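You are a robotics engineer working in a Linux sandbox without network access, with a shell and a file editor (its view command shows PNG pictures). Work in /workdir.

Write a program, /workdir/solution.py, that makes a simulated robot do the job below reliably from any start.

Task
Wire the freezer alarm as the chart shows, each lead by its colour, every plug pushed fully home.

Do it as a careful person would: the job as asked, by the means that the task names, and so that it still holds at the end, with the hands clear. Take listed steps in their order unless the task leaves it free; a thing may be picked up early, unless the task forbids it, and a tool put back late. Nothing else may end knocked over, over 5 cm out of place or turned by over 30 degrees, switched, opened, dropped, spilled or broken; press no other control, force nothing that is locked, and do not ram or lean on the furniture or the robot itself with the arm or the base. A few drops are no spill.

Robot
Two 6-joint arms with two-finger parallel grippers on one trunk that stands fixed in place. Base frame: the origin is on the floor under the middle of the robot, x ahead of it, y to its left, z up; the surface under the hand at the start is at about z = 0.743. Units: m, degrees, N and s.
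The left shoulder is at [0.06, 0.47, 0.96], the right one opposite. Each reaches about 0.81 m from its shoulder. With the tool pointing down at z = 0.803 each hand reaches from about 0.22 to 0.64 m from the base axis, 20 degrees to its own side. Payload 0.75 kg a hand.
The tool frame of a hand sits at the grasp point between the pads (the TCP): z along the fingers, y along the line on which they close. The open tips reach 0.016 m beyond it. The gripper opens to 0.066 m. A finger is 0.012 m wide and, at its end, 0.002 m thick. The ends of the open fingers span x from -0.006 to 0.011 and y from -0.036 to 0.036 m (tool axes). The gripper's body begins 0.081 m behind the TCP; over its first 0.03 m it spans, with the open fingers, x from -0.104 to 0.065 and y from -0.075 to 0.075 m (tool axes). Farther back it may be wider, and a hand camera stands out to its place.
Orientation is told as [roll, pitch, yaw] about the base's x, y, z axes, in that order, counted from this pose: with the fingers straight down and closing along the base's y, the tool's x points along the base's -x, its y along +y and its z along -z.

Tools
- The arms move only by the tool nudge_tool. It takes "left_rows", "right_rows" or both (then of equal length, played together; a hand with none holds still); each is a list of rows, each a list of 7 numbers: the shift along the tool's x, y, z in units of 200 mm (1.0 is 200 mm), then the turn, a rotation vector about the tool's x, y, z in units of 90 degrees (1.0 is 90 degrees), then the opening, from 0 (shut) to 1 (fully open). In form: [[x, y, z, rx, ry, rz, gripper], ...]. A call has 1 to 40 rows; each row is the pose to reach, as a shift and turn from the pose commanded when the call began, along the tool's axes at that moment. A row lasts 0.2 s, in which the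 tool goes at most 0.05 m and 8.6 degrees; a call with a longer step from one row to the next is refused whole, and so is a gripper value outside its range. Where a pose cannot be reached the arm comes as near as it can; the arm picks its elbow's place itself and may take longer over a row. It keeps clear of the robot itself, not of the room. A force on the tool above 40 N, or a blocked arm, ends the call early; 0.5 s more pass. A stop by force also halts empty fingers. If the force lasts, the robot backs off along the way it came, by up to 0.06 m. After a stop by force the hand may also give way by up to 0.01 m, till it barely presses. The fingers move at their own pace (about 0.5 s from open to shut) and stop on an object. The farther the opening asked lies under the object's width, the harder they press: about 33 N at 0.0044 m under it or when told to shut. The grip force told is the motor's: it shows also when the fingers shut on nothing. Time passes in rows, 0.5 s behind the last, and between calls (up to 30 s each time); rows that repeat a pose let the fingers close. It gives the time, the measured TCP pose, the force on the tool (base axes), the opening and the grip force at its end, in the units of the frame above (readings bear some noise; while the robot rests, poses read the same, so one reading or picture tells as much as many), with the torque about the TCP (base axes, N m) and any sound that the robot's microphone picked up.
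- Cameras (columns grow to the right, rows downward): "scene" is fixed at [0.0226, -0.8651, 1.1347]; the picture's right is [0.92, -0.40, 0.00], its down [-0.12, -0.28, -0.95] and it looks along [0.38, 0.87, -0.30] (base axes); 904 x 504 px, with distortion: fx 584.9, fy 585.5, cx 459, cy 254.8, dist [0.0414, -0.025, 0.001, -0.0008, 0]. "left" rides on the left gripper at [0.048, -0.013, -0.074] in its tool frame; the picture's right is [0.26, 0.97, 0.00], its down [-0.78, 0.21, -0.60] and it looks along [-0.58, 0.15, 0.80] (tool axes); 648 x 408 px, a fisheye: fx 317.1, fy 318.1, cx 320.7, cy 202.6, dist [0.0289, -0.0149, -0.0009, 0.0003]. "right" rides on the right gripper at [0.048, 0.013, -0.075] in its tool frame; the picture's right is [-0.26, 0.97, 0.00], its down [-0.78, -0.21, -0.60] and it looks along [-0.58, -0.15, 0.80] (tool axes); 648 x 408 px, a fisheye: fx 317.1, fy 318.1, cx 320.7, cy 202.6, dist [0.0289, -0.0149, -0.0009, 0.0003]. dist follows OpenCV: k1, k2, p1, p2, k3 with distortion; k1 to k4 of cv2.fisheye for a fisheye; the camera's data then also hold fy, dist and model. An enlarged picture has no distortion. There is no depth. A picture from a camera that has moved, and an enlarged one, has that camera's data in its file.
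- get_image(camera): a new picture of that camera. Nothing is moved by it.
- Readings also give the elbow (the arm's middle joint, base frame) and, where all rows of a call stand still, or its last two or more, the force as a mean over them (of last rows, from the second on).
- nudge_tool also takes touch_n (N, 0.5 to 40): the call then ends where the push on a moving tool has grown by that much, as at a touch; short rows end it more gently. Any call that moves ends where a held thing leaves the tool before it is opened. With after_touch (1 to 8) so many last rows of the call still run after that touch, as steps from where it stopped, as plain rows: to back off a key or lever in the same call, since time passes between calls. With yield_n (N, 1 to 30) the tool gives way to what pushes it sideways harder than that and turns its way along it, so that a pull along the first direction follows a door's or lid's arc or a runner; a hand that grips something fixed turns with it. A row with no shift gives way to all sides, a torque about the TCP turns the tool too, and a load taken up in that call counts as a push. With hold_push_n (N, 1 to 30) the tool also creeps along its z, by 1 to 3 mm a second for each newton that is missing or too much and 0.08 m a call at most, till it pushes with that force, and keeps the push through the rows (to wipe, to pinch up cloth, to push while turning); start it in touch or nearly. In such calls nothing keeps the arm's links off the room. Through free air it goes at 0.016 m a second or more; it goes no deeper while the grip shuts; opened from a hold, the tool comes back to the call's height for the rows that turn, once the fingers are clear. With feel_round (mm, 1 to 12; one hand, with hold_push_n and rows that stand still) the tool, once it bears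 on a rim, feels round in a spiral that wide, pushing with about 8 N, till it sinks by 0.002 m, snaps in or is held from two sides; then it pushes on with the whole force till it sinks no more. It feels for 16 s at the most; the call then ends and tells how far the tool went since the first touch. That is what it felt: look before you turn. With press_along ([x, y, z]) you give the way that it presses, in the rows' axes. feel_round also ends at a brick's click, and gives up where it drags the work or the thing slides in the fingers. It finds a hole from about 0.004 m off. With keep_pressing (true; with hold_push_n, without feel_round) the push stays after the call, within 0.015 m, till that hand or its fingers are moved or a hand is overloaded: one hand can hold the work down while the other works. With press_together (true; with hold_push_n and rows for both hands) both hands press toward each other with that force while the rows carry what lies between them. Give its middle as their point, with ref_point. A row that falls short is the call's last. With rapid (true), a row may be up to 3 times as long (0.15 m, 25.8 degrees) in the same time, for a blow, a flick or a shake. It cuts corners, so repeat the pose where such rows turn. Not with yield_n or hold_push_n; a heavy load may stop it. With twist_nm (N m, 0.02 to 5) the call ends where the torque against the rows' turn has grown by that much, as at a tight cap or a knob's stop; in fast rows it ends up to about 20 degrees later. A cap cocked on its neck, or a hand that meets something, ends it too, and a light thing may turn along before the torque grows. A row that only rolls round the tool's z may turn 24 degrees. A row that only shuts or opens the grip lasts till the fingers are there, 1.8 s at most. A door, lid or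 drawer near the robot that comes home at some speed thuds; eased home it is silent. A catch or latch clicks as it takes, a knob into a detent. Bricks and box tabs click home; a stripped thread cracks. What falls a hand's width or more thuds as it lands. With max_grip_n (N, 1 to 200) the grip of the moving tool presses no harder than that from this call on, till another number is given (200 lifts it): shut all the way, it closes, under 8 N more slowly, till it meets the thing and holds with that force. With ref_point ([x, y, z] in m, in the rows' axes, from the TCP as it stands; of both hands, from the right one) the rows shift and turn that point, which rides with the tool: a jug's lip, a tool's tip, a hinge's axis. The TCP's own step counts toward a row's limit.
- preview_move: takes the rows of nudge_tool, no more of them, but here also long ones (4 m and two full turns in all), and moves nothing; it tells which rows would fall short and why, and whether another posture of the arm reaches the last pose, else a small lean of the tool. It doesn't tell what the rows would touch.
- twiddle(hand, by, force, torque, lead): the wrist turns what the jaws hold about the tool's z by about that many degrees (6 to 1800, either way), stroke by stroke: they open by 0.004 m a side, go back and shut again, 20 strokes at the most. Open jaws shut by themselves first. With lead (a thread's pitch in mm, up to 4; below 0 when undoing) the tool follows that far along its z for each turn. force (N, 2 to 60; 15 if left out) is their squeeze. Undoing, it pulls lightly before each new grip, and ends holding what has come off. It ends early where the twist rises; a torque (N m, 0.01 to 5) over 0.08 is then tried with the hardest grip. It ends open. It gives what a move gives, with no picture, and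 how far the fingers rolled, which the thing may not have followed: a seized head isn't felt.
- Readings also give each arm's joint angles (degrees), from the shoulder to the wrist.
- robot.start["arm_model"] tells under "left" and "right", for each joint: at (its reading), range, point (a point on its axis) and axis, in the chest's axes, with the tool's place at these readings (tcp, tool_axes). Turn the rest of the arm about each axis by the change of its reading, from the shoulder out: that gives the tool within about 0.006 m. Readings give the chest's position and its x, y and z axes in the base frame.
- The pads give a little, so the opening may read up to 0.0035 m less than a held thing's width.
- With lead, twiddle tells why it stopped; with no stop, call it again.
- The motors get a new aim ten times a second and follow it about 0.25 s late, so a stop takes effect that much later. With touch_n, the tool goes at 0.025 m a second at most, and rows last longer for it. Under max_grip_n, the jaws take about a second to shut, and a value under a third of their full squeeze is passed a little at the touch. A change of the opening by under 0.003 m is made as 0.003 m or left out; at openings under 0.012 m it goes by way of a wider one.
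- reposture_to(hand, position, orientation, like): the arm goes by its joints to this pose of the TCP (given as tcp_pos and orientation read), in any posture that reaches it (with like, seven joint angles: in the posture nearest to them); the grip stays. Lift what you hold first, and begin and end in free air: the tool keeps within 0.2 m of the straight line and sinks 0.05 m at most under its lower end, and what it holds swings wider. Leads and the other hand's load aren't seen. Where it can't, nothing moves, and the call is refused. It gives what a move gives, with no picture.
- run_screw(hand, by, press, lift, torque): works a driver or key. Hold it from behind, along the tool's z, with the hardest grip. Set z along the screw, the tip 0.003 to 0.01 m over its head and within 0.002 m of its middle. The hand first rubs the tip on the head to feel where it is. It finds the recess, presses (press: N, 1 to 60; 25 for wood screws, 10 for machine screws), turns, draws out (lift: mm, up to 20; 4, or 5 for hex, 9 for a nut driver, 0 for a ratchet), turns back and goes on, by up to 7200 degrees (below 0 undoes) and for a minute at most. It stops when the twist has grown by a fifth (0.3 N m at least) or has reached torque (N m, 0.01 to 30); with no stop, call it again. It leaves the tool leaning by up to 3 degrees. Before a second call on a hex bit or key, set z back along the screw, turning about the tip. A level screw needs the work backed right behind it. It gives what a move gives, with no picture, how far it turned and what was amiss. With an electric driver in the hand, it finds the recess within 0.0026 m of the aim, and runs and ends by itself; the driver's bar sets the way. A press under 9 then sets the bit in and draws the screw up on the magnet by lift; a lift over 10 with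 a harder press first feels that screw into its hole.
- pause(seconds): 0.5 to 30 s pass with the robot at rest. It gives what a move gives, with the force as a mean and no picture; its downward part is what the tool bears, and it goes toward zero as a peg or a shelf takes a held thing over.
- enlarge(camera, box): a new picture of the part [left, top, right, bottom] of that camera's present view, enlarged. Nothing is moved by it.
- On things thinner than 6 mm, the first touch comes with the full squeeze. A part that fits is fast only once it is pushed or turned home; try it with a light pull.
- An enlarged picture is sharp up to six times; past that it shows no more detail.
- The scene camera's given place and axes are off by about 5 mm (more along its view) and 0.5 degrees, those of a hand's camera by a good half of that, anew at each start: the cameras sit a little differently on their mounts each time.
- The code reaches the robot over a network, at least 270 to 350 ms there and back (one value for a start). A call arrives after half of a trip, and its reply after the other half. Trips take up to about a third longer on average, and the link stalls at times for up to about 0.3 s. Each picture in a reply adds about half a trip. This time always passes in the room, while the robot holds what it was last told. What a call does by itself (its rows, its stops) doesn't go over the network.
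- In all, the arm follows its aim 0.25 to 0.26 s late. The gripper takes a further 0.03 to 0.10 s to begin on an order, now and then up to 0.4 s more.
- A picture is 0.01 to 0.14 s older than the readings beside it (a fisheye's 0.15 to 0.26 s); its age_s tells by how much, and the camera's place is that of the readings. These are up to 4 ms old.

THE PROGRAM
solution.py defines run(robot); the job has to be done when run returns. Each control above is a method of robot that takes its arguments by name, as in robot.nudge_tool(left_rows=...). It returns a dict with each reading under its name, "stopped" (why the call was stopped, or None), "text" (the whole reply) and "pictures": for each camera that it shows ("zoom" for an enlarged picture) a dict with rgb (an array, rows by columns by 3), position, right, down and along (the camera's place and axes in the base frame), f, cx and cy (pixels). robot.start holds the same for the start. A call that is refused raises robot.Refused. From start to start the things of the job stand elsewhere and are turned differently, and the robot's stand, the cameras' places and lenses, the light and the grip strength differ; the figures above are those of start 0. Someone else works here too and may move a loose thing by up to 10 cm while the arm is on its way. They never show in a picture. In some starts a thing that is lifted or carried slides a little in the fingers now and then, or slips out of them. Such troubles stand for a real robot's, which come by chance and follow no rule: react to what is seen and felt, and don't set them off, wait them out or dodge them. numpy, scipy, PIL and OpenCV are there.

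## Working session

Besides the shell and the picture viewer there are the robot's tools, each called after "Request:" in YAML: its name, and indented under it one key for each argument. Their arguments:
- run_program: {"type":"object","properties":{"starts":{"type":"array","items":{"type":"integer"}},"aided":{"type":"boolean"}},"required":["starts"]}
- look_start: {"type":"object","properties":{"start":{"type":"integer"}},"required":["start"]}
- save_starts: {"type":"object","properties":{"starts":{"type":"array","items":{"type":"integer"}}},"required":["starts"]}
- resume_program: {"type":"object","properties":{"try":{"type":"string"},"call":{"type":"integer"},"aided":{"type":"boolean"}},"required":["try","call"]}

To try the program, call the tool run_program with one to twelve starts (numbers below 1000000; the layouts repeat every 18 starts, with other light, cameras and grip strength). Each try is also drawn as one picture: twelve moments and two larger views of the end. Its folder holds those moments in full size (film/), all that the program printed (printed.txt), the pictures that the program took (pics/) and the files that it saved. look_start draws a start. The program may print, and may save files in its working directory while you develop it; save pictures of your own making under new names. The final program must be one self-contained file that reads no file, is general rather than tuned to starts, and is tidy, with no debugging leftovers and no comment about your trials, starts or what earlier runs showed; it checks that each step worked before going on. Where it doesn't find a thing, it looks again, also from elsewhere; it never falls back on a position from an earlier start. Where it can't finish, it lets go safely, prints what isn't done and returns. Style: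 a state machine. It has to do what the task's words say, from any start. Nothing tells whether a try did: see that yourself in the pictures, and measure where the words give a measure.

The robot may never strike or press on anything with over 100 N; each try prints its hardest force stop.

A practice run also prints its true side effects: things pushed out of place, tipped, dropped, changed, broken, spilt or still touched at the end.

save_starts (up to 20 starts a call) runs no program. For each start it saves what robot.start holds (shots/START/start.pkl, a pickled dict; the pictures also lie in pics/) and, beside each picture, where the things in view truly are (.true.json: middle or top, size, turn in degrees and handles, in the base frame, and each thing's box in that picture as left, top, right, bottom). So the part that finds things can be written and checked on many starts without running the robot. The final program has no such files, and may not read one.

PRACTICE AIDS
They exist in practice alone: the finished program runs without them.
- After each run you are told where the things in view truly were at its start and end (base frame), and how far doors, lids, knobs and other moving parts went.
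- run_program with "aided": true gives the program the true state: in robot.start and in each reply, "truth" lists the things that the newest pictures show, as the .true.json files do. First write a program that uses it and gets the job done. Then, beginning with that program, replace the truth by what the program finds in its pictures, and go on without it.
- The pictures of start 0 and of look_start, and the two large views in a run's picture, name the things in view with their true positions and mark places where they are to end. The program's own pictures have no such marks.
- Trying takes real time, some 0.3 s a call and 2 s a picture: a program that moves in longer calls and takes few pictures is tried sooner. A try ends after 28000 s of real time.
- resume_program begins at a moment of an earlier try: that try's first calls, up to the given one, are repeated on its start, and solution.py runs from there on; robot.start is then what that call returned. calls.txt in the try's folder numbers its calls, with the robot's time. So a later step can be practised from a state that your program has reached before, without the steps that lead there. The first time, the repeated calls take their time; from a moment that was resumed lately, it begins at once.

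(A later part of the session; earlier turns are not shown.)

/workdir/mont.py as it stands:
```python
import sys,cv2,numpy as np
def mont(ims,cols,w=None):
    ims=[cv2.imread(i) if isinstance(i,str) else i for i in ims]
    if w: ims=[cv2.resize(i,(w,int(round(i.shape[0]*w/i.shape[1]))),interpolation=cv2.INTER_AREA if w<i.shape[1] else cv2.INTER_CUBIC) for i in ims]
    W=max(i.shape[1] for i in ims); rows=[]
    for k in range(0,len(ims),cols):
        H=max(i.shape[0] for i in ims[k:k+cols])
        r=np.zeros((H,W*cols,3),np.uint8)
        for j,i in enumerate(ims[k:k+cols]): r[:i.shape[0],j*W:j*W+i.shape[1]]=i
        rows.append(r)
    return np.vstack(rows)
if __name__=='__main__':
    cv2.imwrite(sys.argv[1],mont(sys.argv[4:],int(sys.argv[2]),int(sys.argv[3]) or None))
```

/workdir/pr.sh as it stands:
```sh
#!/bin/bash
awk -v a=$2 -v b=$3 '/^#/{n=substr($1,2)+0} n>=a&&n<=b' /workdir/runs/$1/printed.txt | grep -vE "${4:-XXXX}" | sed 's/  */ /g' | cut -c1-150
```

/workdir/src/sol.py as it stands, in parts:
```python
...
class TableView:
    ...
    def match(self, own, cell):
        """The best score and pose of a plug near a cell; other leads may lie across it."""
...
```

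Request:
run_program:
  starts: [6,7,8,9,10,11]
  aided: true

```text
start 6: the program ran to its end; ended at 1115 s after 709 calls; force stops 0; side effects: none; picture: runs/029_start6/film.png
truly, at the start (base frame, m): green lead middle [0.452, 0.012, 0.749]; green plug middle [0.449, 0.264, 0.753], turned -1.0 degrees; green plug middle [0.466, -0.239, 0.753], turned 177.0 degrees; yellow lead middle [0.381, 0.135, 0.749]; yellow plug middle [0.385, 0.349, 0.753], turned -6.0 degrees; yellow plug middle [0.388, -0.079, 0.753], turned -178.0 degrees; purple lead middle [0.427, -0.152, 0.751]; purple plug middle [0.497, 0.088, 0.753], turned -26.0 degrees; purple plug middle [0.386, -0.403, 0.753], turned 167.0 degrees; orange lead middle [0.325, 0.169, 0.749]; orange plug middle [0.397, 0.465, 0.753], turned -15.0 degrees; orange plug middle [0.254, -0.126, 0.753], turned 166.0 degrees; red lead middle [0.337, -0.046, 0.75]; red plug middle [0.274, 0.193, 0.753], turned 32.0 degrees; red plug middle [0.354, -0.297, 0.753], turned -178.0 degrees; wiring chart middle [0.77, -0.085, 0.927], turned -95.0 degrees
truly, at the end (base frame, m): green lead middle [0.407, -0.023, 0.764]; green plug middle [0.519, 0.084, 0.791], turned -93.0 degrees; green plug middle [0.505, -0.185, 0.791], turned -93.0 degrees; yellow lead middle [0.415, 0.131, 0.772]; yellow plug middle [0.526, 0.214, 0.791], turned -94.0 degrees; yellow plug middle [0.517, 0.039, 0.791], turned -93.0 degrees; purple lead middle [0.396, -0.149, 0.766]; purple plug middle [0.514, -0.006, 0.791], turned -93.0 degrees; purple plug middle [0.499, -0.285, 0.791], turned -93.0 degrees; orange lead middle [0.405, 0.158, 0.766]; orange plug middle [0.533, 0.354, 0.791], turned -93.0 degrees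; orange plug middle [0.512, -0.05, 0.791], turned -93.0 degrees; red lead middle [0.389, -0.234, 0.768]; red plug middle [0.507, -0.095, 0.791], turned -93.0 degrees; red plug middle [0.492, -0.385, 0.791], turned -93.0 degrees
 1.03  0.44  0.    0.   -0.   -0.49]
#668 STATE scan
#668 STATE inspect
#671 STATE check
#672 labels 360 support 0.90 moved [ 0.2   1.12  0.24  0.02 -0.01 -0.02]
#672 plug orange support 0.83 filled 1.00 0.00 moved [3.16 0.34 0.   0.   0.   0.2 ]
#672 SEATED the LAMP box [1.16 0.34 0.   0.   0.   0.2 ]
#672 STATE inspect
#675 STATE check
#676 labels 90 support 0.92 moved [ 0.4   0.48  0.24 -0.02 -0.   -0.01]
#676 plug green support 0.44 filled 1.00 0.00 moved [ 3.27 -0.03 -0.   -0.   -0.   -0.35]
#676 SEATED the alarm's A [ 1.27 -0.03 -0.   -0.   -0.   -0.35]
#676 STATE inspect
#679 STATE check
#680 labels 45 support 0.92 moved [ 0.45  0.3   0.32 -0.01 -0.02  0.  ]
#680 plug yellow support 0.61 filled 1.00 0.00 moved [ 3.09  0.13 -0.    0.   -0.    0.14]
#680 SEATED the alarm's B [ 1.09  0.13 -0.    0.   -0.    0.14]
#680 STATE inspect
#683 STATE check
#684 labels 0 support 0.96 moved [ 0.78  0.55  0.59  0.   -0.    0.05]
#684 plug purple support 0.77 filled 1.00 0.00 moved [ 3.05  0.21 -0.    0.   -0.    0.08]
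#684 SEATED the alarm's BELL [ 1.05  0.21 -0.    0.   -0.    0.08]
#684 STATE inspect
#688 STATE check
#689 labels -45 support 0.89 moved [ 0.22  0.19  0.21 -0.01 -0.01  0.01]
#689 plug orange support 0.55 filled 1.00 0.00 moved [ 2.86  0.13 -0.   -0.   -0.   -0.26]
#689 SEATED the alarm's LAMP [ 0.86  0.13 -0.   -0.   -0.   -0.26]
#689 STATE inspect
#692 STATE check
#693 labels -90 support 0.91 moved [ 0.32  0.37  0.54  0.   -0.   -0.01]
#693 plug red support 0.76 filled 1.00 0.00 moved [ 3.01  0.21 -0.   -0.   -0.    0.23]
#693 SEATED the alarm's DC IN [ 1.01  0.21 -0.   -0.   -0.    0.23]
#693 STATE inspect
#696 STATE check
#697 labels -180 support 1.00 moved [ 0.3   0.11  0.51 -0.   -0.    0.  ]
#697 plug green support 0.74 filled 1.00 0.00 moved [ 2.89  0.01  0.    0.    0.   -0.04]
#697 SEATED the BLACK FREEZER box [ 0.89  0.01  0.    0.    0.   -0.04]
#697 STATE inspect
#700 STATE check
#701 labels -280 support 0.92 moved [ 0.51  0.09  0.58 -0.02 -0.01  0.02]
#701 plug purple support 0.52 filled 1.00 0.00 moved [ 2.95 -0.08  0.    0.    0.    0.06]
#701 SEATED the BELL box [ 0.95 -0.08  0.    0.    0.    0.06]
#701 STATE inspect
#704 STATE check
#705 labels -380 support 0.99 moved [ 0.7   0.5   0.75 -0.03 -0.    0.02]
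#705 plug red support 0.47 filled 1.00 0.00 moved [ 2.81 -0.02  0.    0.    0.   -0.09]
#705 SEATED the BATTERY box [ 0.81 -0.02  0.    0.    0.   -0.09]
#705 STATE inspect
#705 STATE finish
All plugs are home.
real 1759 cpu 46

start 7: the program ran to its end; ended at 1204 s after 772 calls; force stops 0; side effects: none; picture: runs/029_start7/film.png
truly, at the start (base frame, m): green lead middle [0.386, -0.176, 0.738]; green plug middle [0.403, 0.077, 0.742], turned -4.0 degrees; green plug middle [0.371, -0.43, 0.742], turned 176.0 degrees; yellow lead middle [0.416, 0.108, 0.738]; yellow plug middle [0.432, 0.321, 0.742], turned -4.0 degrees; yellow plug middle [0.401, -0.105, 0.742], turned 176.0 degrees; purple lead middle [0.439, -0.057, 0.738]; purple plug middle [0.491, 0.192, 0.742], turned -12.0 degrees; purple plug middle [0.389, -0.306, 0.742], turned 168.0 degrees; orange lead middle [0.371, 0.172, 0.738]; orange plug middle [0.429, 0.467, 0.742], turned -12.0 degrees; orange plug middle [0.292, -0.118, 0.742], turned 171.0 degrees; red lead middle [0.369, 0.003, 0.739]; red plug middle [0.335, 0.245, 0.742], turned 26.0 degrees; red plug middle [0.355, -0.247, 0.742], turned -178.0 degrees
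truly, at the end (base frame, m): green lead middle [0.427, -0.061, 0.774]; green plug middle [0.53, 0.044, 0.78], turned -97.0 degrees; green plug middle [0.496, -0.224, 0.78], turned -97.0 degrees; yellow lead middle [0.442, 0.059, 0.771]; yellow plug middle [0.547, 0.173, 0.78], turned 83.0 degrees; yellow plug middle [0.525, 0.0, 0.78], turned 82.0 degrees; purple lead middle [0.405, -0.144, 0.753]; purple plug middle [0.519, -0.045, 0.78], turned -98.0 degrees; purple plug middle [0.483, -0.323, 0.78], turned -97.0 degrees; orange lead middle [0.491, 0.092, 0.772]; orange plug middle [0.565, 0.312, 0.78], turned 83.0 degrees; orange plug middle [0.513, -0.09, 0.78], turned 83.0 degrees; red lead middle [0.377, -0.264, 0.758]; red plug middle [0.505, -0.134, 0.78], turned -97.0 degrees; red plug middle [0.468, -0.422, 0.78], turned -98.0 degrees
 1.00 moved [0.34 0.12 0.44 0.   0.   0.  ]
#730 plug green support 0.88 filled 1.00 0.00 moved [ 2.55 -0.01  0.    0.    0.    0.13]
#730 SEATED the BLACK FREEZER box [ 0.55 -0.01  0.    0.    0.    0.13]
#730 STATE inspect
#733 STATE check
#734 labels -280 support 0.94 moved [ 0.34  0.06  0.28 -0.03 -0.01  0.01]
#734 plug purple support 0.83 filled 1.00 0.00 moved [ 2.19  0.03  0.   -0.01  0.   -0.44]
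#734 SEATED the BELL box [ 0.19  0.03  0.   -0.01  0.   -0.44]
#734 STATE regrip
#740 plug purple support 0.98 filled 1.00 0.00 moved [-1.13  0.2   1.26 -0.    0.09  0.19]
#740 held: tips at [-13.84  -0.15  -4.78] tilt 30.09 width 11.50
#740 labels -280 support 0.89 moved [ 0.65  0.24  0.55 -0.04 -0.02  0.01]
#740 TIP [13.    0.02  1.  ] was [14.44 -0.06  0.03] angles [0.16 0.02]
#740 STATE push
#741   push 2.00 [12.59 -0.13  1.09] F 11.65 w 11.50 
#742   push 4.00 [12.58 -0.08  1.08] F 11.05 w 11.50 
#743   push 6.00 [12.62  0.11  0.99] F 5.74 w 11.50 
#744   push 8.00 [12.86  0.07  1.51] F 12.73 w 11.50 
#745   push 10.00 [12.73 -0.    1.52] F 7.87 w 11.50 
#746   push 11.00 [13.23  0.2   1.04] F 7.57 w 11.50 
#747   push 12.00 [13.37  0.14  1.08] F 9.95 w 11.50 
#748   push 13.00 [13.55  0.28  1.36] F 18.08 w 11.50 
#749   push 14.00 [13.59  0.41  1.18] F 11.27 w 11.50 
#750   push 15.00 [13.61  0.32  1.23] F 10.50 w 11.50 
#751   push 16.00 [13.81  0.35  1.23] F 11.61 w 11.50 
#752   push 17.00 [14.03  0.45  1.61] F 20.92 w 11.50 
#753   push 18.00 [14.73  0.28  1.19] F 13.83 w 11.50 
#754   push 19.00 [14.85  0.25  0.89] F 14.40 w 11.50 
#755   push 20.00 [15.17  0.24  1.06] F 15.94 w 11.50 
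#756   push 21.00 [15.27  0.58  1.26] F 22.35 w 11.50 
#757   push 22.00 [15.96  0.36  0.87] F 18.36 w 11.50 
#758   push 23.00 [16.07  0.44  0.73] F 16.80 w 11.50 
#759   push 24.00 [16.39  0.46  0.66] F 19.79 w 11.50 
#760   push 25.00 [17.22  0.51  1.33] F 25.62 w 11.50 
#760 STATE release
#763 STATE check
#764 labels -280 support 0.96 moved [ 0.43  0.19  0.19 -0.05 -0.02  0.03]
#764 plug purple support 0.66 filled 1.00 0.00 moved [ 2.48  0.01  0.   -0.    0.    0.26]
#764 SEATED the BELL box [ 0.48  0.01  0.   -0.    0.    0.26]
#764 STATE inspect
#767 STATE check
#768 labels -380 support 0.98 moved [ 0.72  0.15  0.32 -0.02 -0.    0.03]
#768 plug red support 0.48 filled 1.00 0.00 moved [ 2.76 -0.01  0.    0.    0.   -0.23]
#768 SEATED the BATTERY box [ 0.76 -0.01  0.    0.    0.   -0.23]
#768 STATE inspect
#768 STATE finish
All plugs are home.
real 2259 cpu 49

start 8: the program ran to its end; ended at 1288 s after 833 calls; force stops 1, the hardest at 40 N; side effects: none; picture: runs/029_start8/film.png
truly, at the start (base frame, m): green lead middle [0.462, 0.061, 0.75]; green plug middle [0.441, 0.314, 0.754], turned 5.0 degrees; green plug middle [0.485, -0.192, 0.754], turned -175.0 degrees; yellow lead middle [0.364, 0.133, 0.75]; yellow plug middle [0.292, 0.334, 0.754], turned 20.0 degrees; yellow plug middle [0.436, -0.069, 0.754], turned -160.0 degrees; purple lead middle [0.488, -0.021, 0.75]; purple plug middle [0.471, 0.232, 0.754], turned 4.0 degrees; purple plug middle [0.508, -0.275, 0.754], turned -176.0 degrees; orange lead middle [0.295, 0.167, 0.75]; orange plug middle [0.264, 0.469, 0.754], turned 6.0 degrees; orange plug middle [0.326, -0.136, 0.754], turned -174.0 degrees; red lead middle [0.421, -0.088, 0.75]; red plug middle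 [0.438, 0.163, 0.754], turned -4.0 degrees; red plug middle [0.402, -0.339, 0.754], turned 176.0 degrees
truly, at the end (base frame, m): green lead middle [0.439, 0.051, 0.771]; green plug middle [0.519, 0.172, 0.793], turned -82.0 degrees; green plug middle [0.558, -0.095, 0.792], turned -82.0 degrees; yellow lead middle [0.41, 0.195, 0.768]; yellow plug middle [0.5, 0.301, 0.792], turned -82.0 degrees; yellow plug middle [0.526, 0.128, 0.792], turned -82.0 degrees; purple lead middle [0.453, -0.068, 0.77]; purple plug middle [0.532, 0.083, 0.792], turned -82.0 degrees; purple plug middle [0.572, -0.194, 0.793], turned -82.0 degrees; orange lead middle [0.431, 0.187, 0.766]; orange plug middle [0.48, 0.439, 0.792], turned -81.0 degrees; orange plug middle [0.538, 0.039, 0.792], turned -81.0 degrees; red lead middle [0.463, -0.137, 0.768]; red plug middle [0.543, -0.006, 0.793], turned -83.0 degrees; red plug middle [0.584, -0.293, 0.793], turned -82.0 degrees
   push 22.00 [15.31  0.33  0.42] F 12.77 w 11.30 
#789   push 23.00 [15.51  0.36  0.32] F 14.58 w 11.30 
#790   push 24.00 [15.61  0.1   0.64] F 17.13 w 11.30 
#791   push 25.00 [16.3   0.18  0.94] F 27.81 w 11.30 
#791 STATE release
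#794 STATE check
#795 labels -280 support 1.00 moved [ 0.27  0.12  0.19 -0.04 -0.02  0.02]
#795 plug purple support 0.87 filled 1.00 0.00 moved [ 2.94 -0.1   0.    0.    0.    0.7 ]
#795 SEATED the BELL box [ 0.94 -0.1   0.    0.    0.    0.7 ]
#795 STATE inspect
#798 STATE check
#799 labels -380 support 1.00 moved [ 0.32  0.23  0.06 -0.01 -0.01  0.01]
#799 plug red support 0.76 filled 1.00 0.00 moved [ 2.2  -0.11  0.    0.    0.   -0.46]
#799 SEATED the BATTERY box [ 0.2  -0.11  0.    0.    0.   -0.46]
#799 STATE regrip
#805 plug red support 0.96 filled 0.99 0.00 moved [ 0.13 -0.29  0.93  0.    0.88 -1.04]
#805 held: tips at [-15.04   0.01  -4.66] tilt 30.87 width 11.50
#805 labels -380 support 0.98 moved [ 0.44  0.26  0.01 -0.   -0.    0.01]
#805 TIP [ 9.06 -0.01  0.69] was [ 9.05  0.35 -0.2 ] angles [ 0.72 -0.91]
#805 STATE push
#806   push 2.00 [9.16 0.09 0.7 ] F 9.67 w 11.50 
#807   push 4.00 [ 9.3  -0.04  0.71] F 8.86 w 11.50 
#808   push 6.00 [ 9.44 -0.27  0.51] F 2.49 w 11.50 
#809   push 8.00 [ 9.39 -0.14  0.63] F 17.84 w 11.50 
#810   push 10.00 [ 9.61 -0.19  0.78] F 5.07 w 11.50 
#811   push 11.00 [ 9.69 -0.08  0.65] F 6.19 w 11.50 
#812   push 12.00 [ 9.74 -0.2   0.57] F 6.47 w 11.50 
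#813   push 13.00 [ 9.58 -0.1   0.69] F 20.56 w 11.50 
#814   push 14.00 [ 9.81 -0.27  0.64] F 7.39 w 11.50 
#815   push 15.00 [ 9.89 -0.19  0.5 ] F 8.31 w 11.50 
#816   push 16.00 [10.04 -0.34  0.37] F 9.82 w 11.50 
#817   push 17.00 [ 9.85 -0.26  0.58] F 26.71 w 11.50 
#818   push 18.00 [10.11 -0.41  0.49] F 9.53 w 11.50 
#819   push 19.00 [10.07 -0.04  0.14] F 11.53 w 11.50 
#820   push 20.00 [10.2  -0.17  0.24] F 11.08 w 11.50 
#821   push 21.00 [10.   -0.14  0.39] F 26.96 w 11.50 
#822   push 22.00 [10.41 -0.23  0.3 ] F 12.48 w 11.50 
#823   push 23.00 [10.6  -0.05  0.1 ] F 15.75 w 11.50 
#824   push 24.00 [10.77 -0.23  0.07] F 17.65 w 11.50 
#825   push 25.00 [10.7  -0.18  0.62] F 30.98 w 11.50 
#825 STATE release
#828 STATE check
#829 labels -380 support 1.00 moved [ 0.35  0.28 -0.09 -0.02 -0.01  0.02]
#829 plug red support 0.61 filled 1.00 0.00 moved [ 2.79 -0.17  0.    0.    0.    0.7 ]
#829 SEATED the BATTERY box [ 0.79 -0.17  0.    0.    0.    0.7 ]
#829 STATE inspect
#829 STATE finish
All plugs are home.
real 2272 cpu 50

start 9: the program ran to its end; ended at 951 s after 607 calls; force stops 0; side effects: none; picture: runs/029_start9/film.png
truly, at the start (base frame, m): green lead middle [0.351, -0.197, 0.735]; green plug middle [0.3, 0.052, 0.738], turned 11.0 degrees; green plug middle [0.404, -0.446, 0.738], turned -168.0 degrees; yellow lead middle [0.375, 0.076, 0.735]; yellow plug middle [0.337, 0.287, 0.738], turned 10.0 degrees; yellow plug middle [0.413, -0.134, 0.738], turned -170.0 degrees; purple lead middle [0.429, 0.04, 0.735]; purple plug middle [0.408, 0.293, 0.738], turned 5.0 degrees; purple plug middle [0.453, -0.213, 0.738], turned -175.0 degrees; orange lead middle [0.323, 0.087, 0.735]; orange plug middle [0.274,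 0.384, 0.738], turned 10.0 degrees; orange plug middle [0.427, -0.188, 0.738], turned -137.0 degrees; red lead middle [0.358, -0.046, 0.735]; red plug middle [0.259, 0.182, 0.738], turned 34.0 degrees; red plug middle [0.424, -0.289, 0.738], turned -163.0 degrees; wiring chart middle [0.748, -0.044, 0.913], turned -80.0 degrees
truly, at the end (base frame, m): green lead middle [0.386, -0.025, 0.752]; green plug middle [0.481, 0.126, 0.777], turned -81.0 degrees; green plug middle [0.522, -0.141, 0.777], turned -81.0 degrees; yellow lead middle [0.38, 0.135, 0.751]; yellow plug middle [0.461, 0.254, 0.777], turned -81.0 degrees; yellow plug middle [0.488, 0.081, 0.777], turned -81.0 degrees; purple lead middle [0.416, -0.086, 0.75]; purple plug middle [0.495, 0.037, 0.777], turned -82.0 degrees; purple plug middle [0.537, -0.24, 0.777], turned -82.0 degrees; orange lead middle [0.359, 0.172, 0.752]; orange plug middle [0.44, 0.393, 0.777], turned 99.0 degrees; orange plug middle [0.501, -0.008, 0.777], turned 99.0 degrees; red lead middle [0.419, -0.209, 0.751]; red plug middle [0.506, -0.052, 0.777], turned -81.0 degrees; red plug middle [0.551, -0.339, 0.777], turned -81.0 degrees
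 0.   -0.01  0.   -0.03]
#565 STATE scan
#565 STATE inspect
#569 STATE check
#570 labels 360 support 0.98 moved [ 0.19 -0.57  0.11  0.04 -0.02 -0.01]
#570 plug orange support 0.84 filled 1.00 0.00 moved [ 2.49  0.23  0.   -0.01  0.   -0.16]
#570 SEATED the LAMP box [ 0.49  0.23  0.   -0.01  0.   -0.16]
#570 STATE inspect
#573 STATE check
#574 labels 220 support 0.99 moved [ 1.24 -1.85  1.28 -0.09 -0.    0.02]
#574 plug yellow support 0.87 filled 1.00 0.00 moved [ 2.92  0.03  0.    0.   -0.    0.4 ]
#574 SEATED the WHITE FREEZER box [ 0.92  0.03  0.    0.   -0.    0.4 ]
#574 STATE inspect
#577 STATE check
#578 labels 90 support 0.89 moved [-0.08 -0.21  0.38 -0.01  0.01  0.  ]
#578 plug green support 0.65 filled 1.00 0.00 moved [ 2.39  0.13 -0.   -0.   -0.    0.34]
#578 SEATED the alarm's A [ 0.39  0.13 -0.   -0.   -0.    0.34]
#578 STATE inspect
#581 STATE check
#582 labels 45 support 0.90 moved [-0.22 -0.37  0.59  0.03  0.01  0.01]
#582 plug yellow support 0.94 filled 1.00 0.00 moved [ 2.76 -0.03  0.    0.    0.    0.41]
#582 SEATED the alarm's B [ 0.76 -0.03  0.    0.    0.    0.41]
#582 STATE inspect
#586 STATE check
#587 labels 0 support 0.94 moved [-0.01 -0.06  0.02 -0.06 -0.    0.  ]
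#587 plug purple support 0.52 filled 1.00 0.00 moved [ 2.23 -0.07 -0.   -0.   -0.   -0.95]
#587 SEATED the alarm's BELL [ 0.23 -0.07 -0.   -0.   -0.   -0.95]
#587 STATE inspect
#590 STATE check
#591 labels -45 support 0.93 moved [ 0.18 -0.12  0.03 -0.03 -0.    0.01]
#591 plug orange support 0.80 filled 1.00 0.00 moved [ 2.32  0.16 -0.    0.   -0.    0.21]
#591 SEATED the alarm's LAMP [ 0.32  0.16 -0.    0.   -0.    0.21]
#591 STATE inspect
#594 STATE check
#595 labels -90 support 0.92 moved [ 0.13  0.18  0.31 -0.01  0.   -0.  ]
#595 plug red support 0.76 filled 1.00 0.00 moved [ 2.93  0.15 -0.   -0.   -0.   -0.02]
#595 SEATED the alarm's DC IN [ 0.93  0.15 -0.   -0.   -0.   -0.02]
#595 STATE inspect
#598 STATE check
#599 labels -280 support 1.00 moved [ 0.36  0.45  0.02 -0.02 -0.01  0.  ]
#599 plug purple support 0.93 filled 1.00 0.00 moved [ 2.42 -0.01  0.   -0.    0.   -0.4 ]
#599 SEATED the BELL box [ 0.42 -0.01  0.   -0.    0.   -0.4 ]
#599 STATE inspect
#602 STATE check
#603 labels -380 support 1.00 moved [ 0.43  0.35 -0.25 -0.02 -0.01  0.02]
#603 plug red support 0.52 filled 1.00 0.00 moved [ 2.82 -0.12  0.   -0.    0.    0.19]
#603 SEATED the BATTERY box [ 0.82 -0.12  0.   -0.    0.    0.19]
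#603 STATE inspect
#603 STATE finish
All plugs are home.
real 1676 cpu 39

start 10: the program ran to its end; ended at 995 s after 647 calls; force stops 0; side effects: none; picture: runs/029_start10/film.png
truly, at the start (base frame, m): green lead middle [0.327, -0.133, 0.738]; green plug middle [0.252, 0.109, 0.74], turned 20.0 degrees; green plug middle [0.365, -0.383, 0.74], turned -174.0 degrees; yellow lead middle [0.434, 0.074, 0.737]; yellow plug middle [0.452, 0.284, 0.74], turned -6.0 degrees; yellow plug middle [0.359, -0.118, 0.74], turned 138.0 degrees; purple lead middle [0.413, -0.112, 0.738]; purple plug middle [0.406, 0.141, 0.74], turned -3.0 degrees; purple plug middle [0.413, -0.365, 0.74], turned 172.0 degrees; orange lead middle [0.274, 0.04, 0.737]; orange plug middle [0.309, 0.338, 0.74], turned -8.0 degrees; orange plug middle [0.284, -0.258, 0.74], turned -180.0 degrees; red lead middle [0.299, 0.008, 0.737]; red plug middle [0.276, 0.257, 0.74], turned -5.0 degrees; red plug middle [0.33, -0.242, 0.74], turned -175.0 degrees
truly, at the end (base frame, m): green lead middle [0.392, -0.072, 0.753]; green plug middle [0.491, 0.093, 0.779], turned -88.0 degrees; green plug middle [0.506, -0.177, 0.779], turned -82.0 degrees; yellow lead middle [0.4, 0.096, 0.76]; yellow plug middle [0.483, 0.222, 0.779], turned -86.0 degrees; yellow plug middle [0.493, 0.048, 0.779], turned -87.0 degrees; purple lead middle [0.398, -0.124, 0.752]; purple plug middle [0.496, 0.003, 0.779], turned 93.0 degrees; purple plug middle [0.512, -0.276, 0.779], turned 93.0 degrees; orange lead middle [0.367, 0.155, 0.752]; orange plug middle [0.476, 0.362, 0.779], turned -87.0 degrees; orange plug middle [0.498, -0.042, 0.779], turned -87.0 degrees; red lead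 middle [0.396, -0.238, 0.756]; red plug middle [0.499, -0.087, 0.78], turned -87.0 degrees; red plug middle [0.515, -0.377, 0.779], turned -87.0 degrees
0.   -0.    0.24]
#605 STATE scan
#605 STATE inspect
#609 STATE check
#610 labels 360 support 0.97 moved [ 0.17 -0.16  0.15  0.03 -0.02 -0.01]
#610 plug orange support 0.71 filled 1.00 0.00 moved [ 2.63  0.25  0.   -0.    0.   -0.07]
#610 SEATED the LAMP box [ 0.63  0.25  0.   -0.    0.   -0.07]
#610 STATE inspect
#613 STATE check
#614 labels 220 support 1.00 moved [ 0.43 -0.01  0.17 -0.   -0.01 -0.01]
#614 plug yellow support 0.84 filled 1.00 0.00 moved [ 2.95  0.17  0.   -0.    0.    0.42]
#614 SEATED the WHITE FREEZER box [ 0.95  0.17  0.   -0.    0.    0.42]
#614 STATE inspect
#617 STATE check
#618 labels 90 support 0.92 moved [ 0.09 -0.08  0.07 -0.01  0.   -0.01]
#618 plug green support 0.42 filled 1.00 0.00 moved [ 2.72  0.13 -0.    0.   -0.    0.34]
#618 SEATED the alarm's A [ 0.72  0.13 -0.    0.   -0.    0.34]
#618 STATE inspect
#621 STATE check
#622 labels 45 support 0.92 moved [-0.12  0.26  0.15  0.   -0.01  0.01]
#622 plug yellow support 0.76 filled 1.00 0.00 moved [ 3.01  0.12  0.   -0.    0.    0.24]
#622 SEATED the alarm's B [ 1.01  0.12  0.   -0.    0.    0.24]
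#622 STATE inspect
#626 STATE check
#627 labels 0 support 0.94 moved [ 0.51 -0.33  0.31 -0.01 -0.   -0.02]
#627 plug purple support 0.80 filled 1.00 0.00 moved [ 2.9   0.2  -0.    0.   -0.    0.25]
#627 SEATED the alarm's BELL [ 0.9   0.2  -0.    0.   -0.    0.25]
#627 STATE inspect
#630 STATE check
#631 labels -45 support 0.89 moved [ 0.26  0.09  0.09 -0.01 -0.    0.01]
#631 plug orange support 0.73 filled 1.00 0.00 moved [ 3.32  0.06 -0.   -0.   -0.    0.76]
#631 SEATED the alarm's LAMP [ 1.32  0.06 -0.   -0.   -0.    0.76]
#631 STATE inspect
#634 STATE check
#635 labels -180 support 0.99 moved [ 0.32 -0.18 -0.07  0.01 -0.01  0.01]
#635 plug green support 0.99 filled 1.00 0.00 moved [ 2.48 -0.03  0.    0.01  0.    0.07]
#635 SEATED the BLACK FREEZER box [ 0.48 -0.03  0.    0.01  0.    0.07]
#635 STATE inspect
#638 STATE check
#639 labels -280 support 1.00 moved [ 0.35 -0.05 -0.07 -0.03 -0.02  0.02]
#639 plug purple support 0.92 filled 1.00 0.00 moved [ 2.35 -0.04  0.    0.01  0.   -0.33]
#639 SEATED the BELL box [ 0.35 -0.04  0.    0.01  0.   -0.33]
#639 STATE inspect
#642 STATE check
#643 labels -380 support 1.00 moved [ 0.22 -0.13 -0.25  0.   -0.01  0.02]
#643 plug red support 0.65 filled 1.00 0.00 moved [ 2.77 -0.23  0.    0.    0.    0.13]
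#643 SEATED the BATTERY box [ 0.77 -0.23  0.    0.    0.    0.13]
#643 STATE inspect
#643 STATE finish
All plugs are home.
real 1610 cpu 39

start 11: the program ran to its end; ended at 964 s after 643 calls; force stops 0; side effects: none; picture: runs/029_start11/film.png
truly, at the start (base frame, m): green lead middle [0.326, -0.127, 0.733]; green plug middle [0.382, 0.121, 0.737], turned -13.0 degrees; green plug middle [0.272, -0.375, 0.737], turned 168.0 degrees; yellow lead middle [0.437, 0.041, 0.733]; yellow plug middle [0.442, 0.255, 0.737], turned -1.0 degrees; yellow plug middle [0.431, -0.173, 0.737], turned 179.0 degrees; purple lead middle [0.461, -0.135, 0.737]; purple plug middle [0.53, 0.106, 0.737], turned -4.0 degrees; purple plug middle [0.43, -0.375, 0.737], turned -167.0 degrees; orange lead middle [0.335, 0.053, 0.733]; orange plug middle [0.399, 0.35, 0.737], turned -12.0 degrees; orange plug middle [0.271, -0.245, 0.737], turned 168.0 degrees; red lead middle [0.472, -0.217, 0.733]; red plug middle [0.486, 0.035, 0.737], turned -4.0 degrees; red plug middle [0.464, -0.469, 0.737], turned 178.0 degrees
truly, at the end (base frame, m): green lead middle [0.43, -0.098, 0.751]; green plug middle [0.562, 0.022, 0.775], turned -96.0 degrees; green plug middle [0.531, -0.247, 0.775], turned -97.0 degrees; yellow lead middle [0.466, 0.058, 0.751]; yellow plug middle [0.576, 0.151, 0.775], turned -96.0 degrees; yellow plug middle [0.557, -0.023, 0.775], turned -96.0 degrees; purple lead middle [0.445, -0.164, 0.749]; purple plug middle [0.551, -0.068, 0.775], turned -97.0 degrees; purple plug middle [0.52, -0.346, 0.775], turned -97.0 degrees; orange lead middle [0.45, 0.104, 0.749]; orange plug middle [0.592, 0.29, 0.775], turned -96.0 degrees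; orange plug middle [0.546, -0.112, 0.775], turned -97.0 degrees; red lead middle [0.415, -0.286, 0.749]; red plug middle [0.539, -0.157, 0.776], turned -96.0 degrees; red plug middle [0.506, -0.445, 0.775], turned -97.0 degrees
ved [ 2.51 -0.46 -0.42  0.   -4.67 -0.59]
#603 held: tips at [-17.68   0.27  -1.65] tilt 25.33 width 11.40
#603 labels -90 support 0.88 moved [ 0.21 -0.19  0.32  0.01  0.    0.  ]
#603 TIP [11.95 -0.29  0.25] was [ 9.35  0.33 -0.31] angles [-4.66 -0.76]
#603 STATE push
#604   push 2.00 [11.98 -0.38  0.34] F 14.44 w 11.40 
#605   push 4.00 [11.97 -0.28  0.34] F 7.59 w 11.40 
#606   push 6.00 [12.07 -0.34  0.15] F 7.43 w 11.40 
#607   push 8.00 [12.19 -0.33  0.36] F 20.17 w 11.40 
#608   push 10.00 [12.25 -0.16  0.16] F 9.11 w 11.40 
#609   push 11.00 [12.3  -0.25  0.54] F 9.13 w 11.40 
#610   push 12.00 [12.46 -0.04  0.62] F 8.84 w 11.40 
#611   push 13.00 [12.47 -0.    0.8 ] F 22.69 w 11.50 
#612   push 14.00 [12.55  0.06  0.74] F 10.15 w 11.50 
#613   push 15.00 [12.58  0.21  1.01] F 10.73 w 11.50 
#614   push 16.00 [12.75  0.19  0.94] F 11.95 w 11.50 
#615   push 17.00 [12.76  0.22  1.1 ] F 26.61 w 11.50 
#616   push 18.00 [12.93  0.27  1.  ] F 13.71 w 11.50 
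#617   push 19.00 [13.07  0.4   1.11] F 14.30 w 11.50 
#618   push 20.00 [13.42  0.56  1.46] F 14.37 w 11.50 
#619   push 21.00 [13.52  0.69  1.63] F 31.20 w 11.50 
#620   push 22.00 [13.82  0.81  1.4 ] F 16.46 w 11.50 
#621   push 23.00 [13.95  0.73  1.4 ] F 16.49 w 11.50 
#622   push 24.00 [14.24  0.65  1.44] F 16.73 w 11.50 
#623   push 25.00 [14.78  0.6   1.91] F 33.49 w 11.50 
#623 STATE release
#626 STATE check
#627 labels -90 support 0.92 moved [ 0.18 -0.31  0.17 -0.01 -0.    0.  ]
#627 plug red support 0.81 filled 1.00 0.00 moved [ 3.46  0.13 -0.   -0.   -0.    0.35]
#627 SEATED the alarm's DC IN [ 1.46  0.13 -0.   -0.   -0.    0.35]
#627 STATE inspect
#630 STATE check
#631 labels -180 support 0.99 moved [ 0.62 -0.06  0.29  0.01 -0.01  0.01]
#631 plug green support 0.98 filled 1.00 0.00 moved [ 2.94 -0.    0.   -0.01  0.   -0.29]
#631 SEATED the BLACK FREEZER box [ 0.94 -0.    0.   -0.01  0.   -0.29]
#631 STATE inspect
#634 STATE check
#635 labels -280 support 0.98 moved [ 0.5   0.22 -0.03 -0.   -0.02  0.  ]
#635 plug purple support 0.83 filled 1.00 0.00 moved [ 2.42  0.02  0.   -0.    0.   -0.52]
#635 SEATED the BELL box [ 0.42  0.02  0.   -0.    0.   -0.52]
#635 STATE inspect
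#638 STATE check
#639 labels -380 support 1.00 moved [ 0.58  0.24 -0.04 -0.   -0.01  0.02]
#639 plug red support 0.51 filled 1.00 0.00 moved [ 2.79 -0.07  0.    0.    0.   -0.23]
#639 SEATED the BATTERY box [ 0.79 -0.07  0.    0.    0.   -0.23]
#639 STATE inspect
#639 STATE finish
All plugs are home.
real 1515 cpu 39
```

```bash
cd /workdir; python3 summ.py '029*'; ls runs/029_start10 | grep -v fit_ ; for s in 6 7 8 9 10 11; do python3 summ.py 029_start$s 0 2000 | grep -o 'snap[0-9]*N' | tr -d 'snapN' | tr '\n' ' '; echo; done
```

```text
== /workdir/runs/029_start10
#155 green [-249 117] 108 -> A L t18 r24 a-14 c24 held(-14.8,0.7) !!align: the plug has slid in the fingers
#605 inspect LAMPb=0.6 WHITE=0.9 A=0.7 B=1.0 BELL=0.9 LAMP=1.3 BLACK=0.4 BELLb=0.3 BATTERYb=0.7 !!All plugs are home. !!real 1610 cpu 39
== /workdir/runs/029_start11
#99 purple [-52 135] 84 -> BELL L t-12 r-20 a-13 c40 SPOT [-170 89] 90 held(-14.8,-0.6)
#571 inspect LAMPb=0.6 WHITE=0.7 A=0.6 B=1.1 BELL=0.6 DC IN=-0.0 REGRIP#597 | in[11.9 -0.2 0.2] 25N@14.7 DC IN=1.4 BLACK=0.9 BELLb=0.4 BATTERYb=0.7 !!All plugs are home. !!real 1515 cpu 39
== /workdir/runs/029_start6
#209 orange [-258 -129] -92 -> LAMP R t30 r-16 a-14 c20 held(-15.0,0.8) !!align: the plug has slid in the fingers
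#299 purple [-37 89] 68 -> BELL L t18 r-24 a-14 c40 held(-16.0,1.0) !!grasp: the purple plug sits badly in the fingers
#435 green [-40 -232] -92 -> BLACK R t18 r16 a-14 c24 held(-14.9,0.6) !!align: the plug has slid in the fingers
#668 inspect LAMPb=1.1 A=1.2 B=1.0 BELL=1.0 LAMP=0.8 DC IN=1.0 BLACK=0.8 BELLb=0.9 BATTERYb=0.8 !!All plugs are home. !!real 1759 cpu 46
== /workdir/runs/029_start7
#211 red [-224 27] 100 -> DC IN R t30 r0 a-16 c17 held(-15.6,-1.6) | in[2.4 -2.0 0.0] 11N@19.8 !!check: no plug is in the alarm's DC IN
#515 yellow [-174 -78] -92 -> B L t30 r0 a-13 c36 held(-16.4,-0.9) !!align: the plug has slid in the fingers
#552 yellow [-126 -79] -68 -> B L t30 r0 a-13 c39 held(-12.4,-3.5) !!grasp: another lead has come along with the yellow plug
#579 yellow [-130 -77] -60 -> B R t-12 r-10 a-14 c39 SPOT [-110 36] -90 held(-14.3,-2.0)
#701 inspect LAMPb=0.8 A=0.2 B=0.6 BELL=0.6 LAMP=0.9 DC IN=0.9 BLACK=0.5 BELLb=0.1 REGRIP#734 | in[13. 0.0 1.] 25N@17.2 BELLb=0.4 BATTERYb=0.7 !!All plugs are home. !!real 2259 cpu 49
== /workdir/runs/029_start8
#471 green [-96 -263] -92 -> BLACK R t24 r0 a-13 c11 held(-9.4,-3.3) W12.6 !!carry: the right arm was stopped the force on the tool passed its limit at 40 N 
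#555 green [-66 244] 76 -> A L t24 r-8 a-13 c43 held(-16.4,1.1) !!grasp: the green plug sits badly in the fingers
#590 green [-69 249] 76 -> A L t30 r-8 a-14 c43 held(-16.2,1.0) !!grasp: the green plug sits badly in the fingers
#625 green [-70 258] 76 -> A L t24 r-8 a-13 c105 !!grasp: the green plug is not where it was expected
#651 green [-72 256] 76 -> A L t30 r0 a-13 c41 held(-15.1,-0.2) !!align: the plug has slid in the fingers
#732 inspect LAMPb=0.8 WHITE=0.6 B=0.7 BELL=0.6 LAMP=0.3 DC IN=0.7 BLACK=0.4 BELLb=0.1 REGRIP#765 | in[12.6 0.0 0.7] 25N@16.3 BELLb=0.9 BATTERYb=0.2 REGRIP#799 | in[9.0 -0.0 0.6] 25N@10.7 BATTERYb=0.7 !!All plugs are home. !!real 2272 cpu 50
== /workdir/runs/029_start9
#565 inspect LAMPb=0.4 WHITE=0.9 A=0.3 B=0.7 BELL=0.2 LAMP=0.3 DC IN=0.9 BELLb=0.4 BATTERYb=0.8 !!All plugs are home. !!real 1676 cpu 39
calls.txt
film
film.png
log.pkl
pics
printed.txt
solution.py
10 13 12 14 13 13 13 10 10 16 
13 14 10 15 10 10 14 11 10 14 
12 19 10 10 11 10 11 15 13 13 
15 12 13 12 11 10 14 14 12 10 
11 10 14 12 10 15 12 12 11 15 
10 10 10 10 10 14 12 10 13 11 
```

View /workdir/runs/029_start10/film.png

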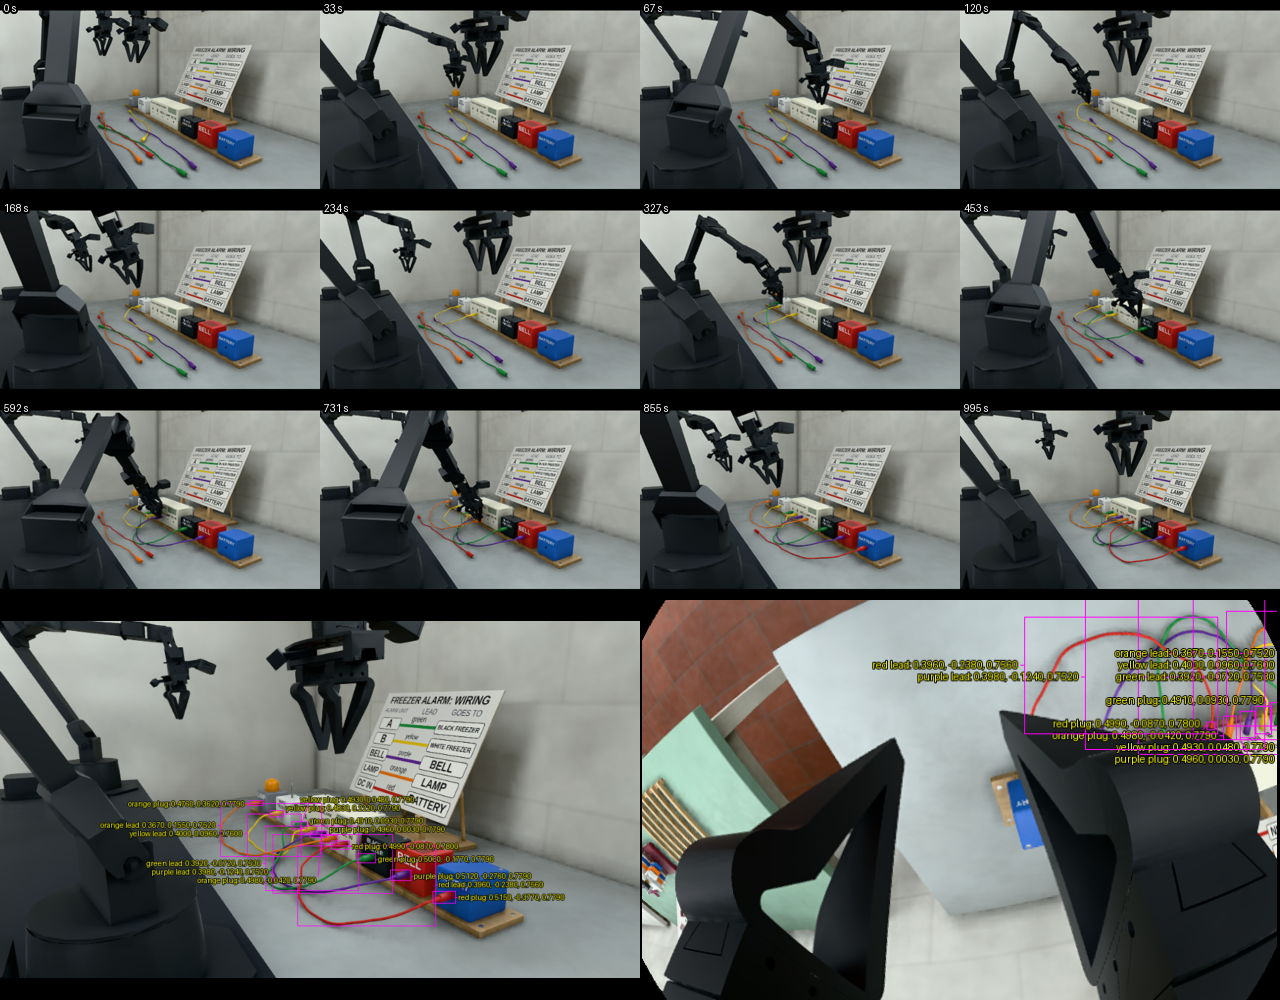

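```bash
cd /workdir; cat > seat.py <<'EOF'
import sys,re,glob
for d in sorted(glob.glob(f'/workdir/runs/{sys.argv[1]}')):
    S={};f=None
    for l in open(d+'/printed.txt'):
        m=re.match(r'#\d+ +push ([\d.]+)',l)
        if m: f=float(m[1])
        m=re.match(r'#\d+ SEATED the (.*) \[ *(\S+)',l)
        if m: S.setdefault(m[1].replace("alarm's ","").replace(" FREEZER box","").replace(" box","b"),[]).append((f'({f:.0f})' if f else '')+f'{float(m[2]):.1f}'); f=None
    print(d[-8:],'; '.join(k+' '+','.join(v) for k,v in sorted(S.items())))
EOF
python3 seat.py '029*'; ./pr.sh 029_start8 471 490; ./pr.sh 029_start7 226 256 'labels|step'; D=runs/029_start8; ls $D | grep -E 'fit_0(4[78]|5[56]|6[23])' | tr '\n' ' '
```

```text
_start10 A (16)1.1,0.7; B (12)0.9,1.0; BATTERYb (13)0.5,0.8; BELL (17)1.2,0.9; BELLb (12)0.4,0.3; BLACK (14)0.9,0.5; DC IN (17)1.5; LAMP (14)1.2,1.3; LAMPb (13)1.0,0.6; WHITE (13)0.7,0.9
_start11 A (14)1.1,0.7; B (16)1.2,1.1; BATTERYb (12)0.8,0.8; BELL (12)0.7,0.6; BELLb (12)0.2,0.4; BLACK (12)0.9,0.9; DC IN (12)1.2,-0.1,(25)1.5; LAMP (13)0.8; LAMPb (15)0.9,0.7; WHITE (12)0.6,0.7
9_start6 A (12)1.0,1.3; B (11)1.7,1.1; BATTERYb (12)1.1,0.8; BELL (15)0.9,1.1; BELLb (15)0.8,0.9; BLACK (15)1.1,0.9; DC IN (15)2.1,1.0; LAMP (16)0.9,0.9; LAMPb (13)2.0,1.2; WHITE (17)1.0
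9_start7 A (15)1.0,0.3; B (11)1.0,0.7; BATTERYb (12)1.3,0.8; BELL (13)0.9,0.6; BELLb (16)0.5,0.2,(25)0.5; BLACK (16)0.7,0.6; DC IN (16)0.9,0.9; LAMP (12)0.6,1.0; LAMPb (12)0.9,0.8; WHITE (16)1.0
9_start8 A (14)0.9; B (17)0.7,0.7; BATTERYb (13)0.7,0.2,(25)0.8; BELL (12)0.7,0.6; BELLb (12)0.8,0.2,(25)0.9; BLACK (15)0.8,0.4; DC IN (12)1.4,0.8; LAMP (21)1.0,0.4; LAMPb (14)0.9,0.9; WHITE (13)0.8,0.7
9_start9 A (14)0.8,0.4; B (14)0.8,0.8; BATTERYb (13)0.8,0.8; BELL (14)1.0,0.2; BELLb (17)0.8,0.4; BLACK (12)0.6; DC IN (12)1.5,0.9; LAMP (15)0.6,0.3; LAMPb (16)0.7,0.5; WHITE (15)0.7,0.9
#471 green (-96,-264) -92deg s0.99;
#471 STATE choose
#471 JOB green [ -96. -263.5] -92.00 -> the BLACK FREEZER box right tilt 24.00 roll 0.00 along -13.45 cost 11.71 
#471 STATE grasp
#475 plug green support 0.94 filled 1.00 0.00 moved [ 3.54 -1.52 -2.11 -0. -3.39 -0.69]
#477 plug green support 0.89 filled 0.92 0.00 moved [-1.08 -0.03 2.07 -0. 2.15 -0.16]
#478 descend 13 [ 0.08 -0.78 3.79 0.88 -1.37 0.01] plug z -0.40
#479 descend 6 [-0.59 -0.22 -2.39 0.11 0.18 -0.16] plug z -0.40
#480 descend 0 [-1.02 1.83 -3.47 -0.66 0.74 -0.25] plug z -0.40
#483 plug green support 0.87 filled 0.90 0.00 moved [-2.63 0.04 -1.14 -0. 3.03 0.16]
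#483 held: tips at [-9.44 -0.02 -3.33] tilt 27.03 width 12.60
#483 STATE carry
#485 reply ['stopped in row 4 (right hand): the force on the tool passed its limit at 40 N (the readings are from after the stop); the commanded pose 
carry: the right arm was stopped in row 4 (right hand): the force on the tool passed its limit at 40 N (the readings are from after the stop); the com
#485 STATE recover
#485 STATE lay_down
#228 plug red support 0.95 filled 1.00 0.00 moved [ 1.62 -0.12 -0.77 -0. -1.84 0.2 ]
#228 held: tips at [-17.28 0.18 -0.36] tilt 26.59 width 12.00
#228 TIP [-20.64 -0.29 -1.83] was [-21.97 0.14 -0.8 ] angles [-1.66 0.34]
#228 STATE align
#233 plug red support 0.95 filled 1.00 0.00 moved [-0.33 -0.15 0.17 0. 0.32 0.25]
#233 held: tips at [-16.95 0.22 -0.63] tilt 26.90 width 11.70
#233 TIP [-8.16 0.82 -0.82] was [-7.79 0.31 -0.7 ] angles [-0.23 0.29]
#238 plug red support 0.92 filled 1.00 0.00 moved [-0.48 -0.02 0.8 0. -1.2 0.23]
#238 held: tips at [-16.5 0.09 -1.09] tilt 25.71 width 11.70
#238 TIP [ 2.45 -2.05 0.07] was [ 2.85 -1.94 -1.05] angles [-1.46 0.21]
#238 STATE push
#239 push 2.00 [ 2.47 -1.7 0.25] F 7.70 w 11.70 
#240 push 4.00 [ 2.45 -1.6 0.15] F 9.51 w 11.70 
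#241 push 6.00 [ 2.37 -0.7 -1.36] F 9.32 w 11.70 
#242 push 8.00 [ 2.84 -1.16 -1.55] F 12.55 w 11.70 
#243 push 10.00 [ 3.82 -2.61 -2.16] F 12.82 w 11.70 
#244 push 11.00 [ 7.44 -4.84 -1.7 ] F 12.61 w 12.00 
#245 push 11.00 [19.82 -9.96 1.82] F 11.93 w 12.00 
#245 STATE release
#247 TIGHT PATH 2.28
#248 STATE check
check: no plug is in the alarm's DC IN
#249 STATE recover
#249 STATE let_go
#250 STATE scan
fit_0471_map.jpg fit_0471_table.jpg fit_0475_P.jpg fit_0477_P.jpg fit_0483_P.jpg fit_0555_map.jpg fit_0555_table.jpg fit_0559_P.jpg fit_0561_P.jpg fit_0567_P.jpg fit_0625_map.jpg fit_0625_table.jpg fit_0628_P.jpg fit_0630_P.jpg fit_0636_P.jpg 
```

```bash
cd /workdir; D=runs/029_start8; E=runs/029_start7; python3 mont.py tmp/b.png 4 380 $D/fit_0477_P.jpg $D/fit_0483_P.jpg $D/fit_0561_P.jpg $D/fit_0636_P.jpg $E/fit_0228_P.jpg $E/fit_0233_L.jpg $E/fit_0238_L.jpg $E/fit_0238_P.jpg; python3 mont.py tmp/c.png 2 760 $D/fit_0471_map.jpg $D/fit_0555_map.jpg; python3 mont.py tmp/a.png 1 0 tmp/b.png tmp/c.png; ./pr.sh 029_start7 228 238 'labels|plug|held'; ./pr.sh 029_start8 555 668 | grep -E 'descend|tips'
```

```text
#228 TIP [-20.64 -0.29 -1.83] was [-21.97 0.14 -0.8 ] angles [-1.66 0.34]
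#228 STATE align
#229 step -17 [-17.24 0.28 0.59] aim [0. 0.]
#230 step -14 [-16.06 1.38 -1.34] aim [0. 0.]
#231 step -11.50 [-10.76 -0.21 -0.81] aim [0. 0.]
#232 step -9 [-8.91 0.78 -0.73] aim [0. 0.]
#233 TIP [-8.16 0.82 -0.82] was [-7.79 0.31 -0.7 ] angles [-0.23 0.29]
#234 step -6.50 [-6.78 0.88 -0.32] aim [0. 0.]
#235 step -4 [-2.16 -0.18 0.47] aim [0. 0.]
#236 step -1.80 [-1.32 -0.46 0.03] aim [0. 0.]
#237 step 2.50 [ 2.84 -2.02 -0.54] aim [0. 0.]
#238 TIP [ 2.45 -2.05 0.07] was [ 2.85 -1.94 -1.05] angles [-1.46 0.21]
#238 STATE push
#562 descend 13 [-0.28 1.78 1.29 -0.02 -0.05 -0.32] plug z 0.42
#563 descend 6 [ 0.66 0.72 -0.98 0.08 0.05 -0.33] plug z 0.42
#564 descend 0 [ 1.45 0.03 -5.01 0.3 -0.01 -0.04] plug z 0.42
#567 held: tips at [-16.46 -0.22 1.17] tilt 22.82 width 11.50
#597 descend 13 [ 0.94 -0.21 0.51 0.22 -0.79 -0.01] plug z 1.32
#598 descend 6 [-0.11 1.42 0.61 0.67 -0.61 -0.12] plug z 1.32
#599 descend 0 [ 0.81 1.16 -4.11 0.65 -0.71 0.44] plug z 1.32
#602 held: tips at [-16.24 -0.29 1.05] tilt 28.96 width 11.50
#631 descend 13 [-0.18 3.54 2.83 -0.11 -0.67 0.14] plug z 1.74
#632 descend 6 [-1.17 0.17 0.49 0.15 -0.01 -0.14] plug z 1.74
#633 descend 0 [-0.15 0.63 0. 0.02 0.03 0.05] plug z 1.74
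#658 descend 13 [-0.52 3.01 4.14 -0.76 -0.94 0.33] plug z 0.38
#659 descend 6 [ 0.04 2.01 -0.59 -0.33 0.05 0.33] plug z 0.38
#660 descend 0 [ 0.83 1.44 -5.03 0.99 0.72 0.68] plug z 0.38
#663 held: tips at [-15.11 -0.31 -0.2 ] tilt 28.94 width 11.50
#668 held: tips at [-16.46 -0.44 0.95] tilt 27.53 width 11.50
```

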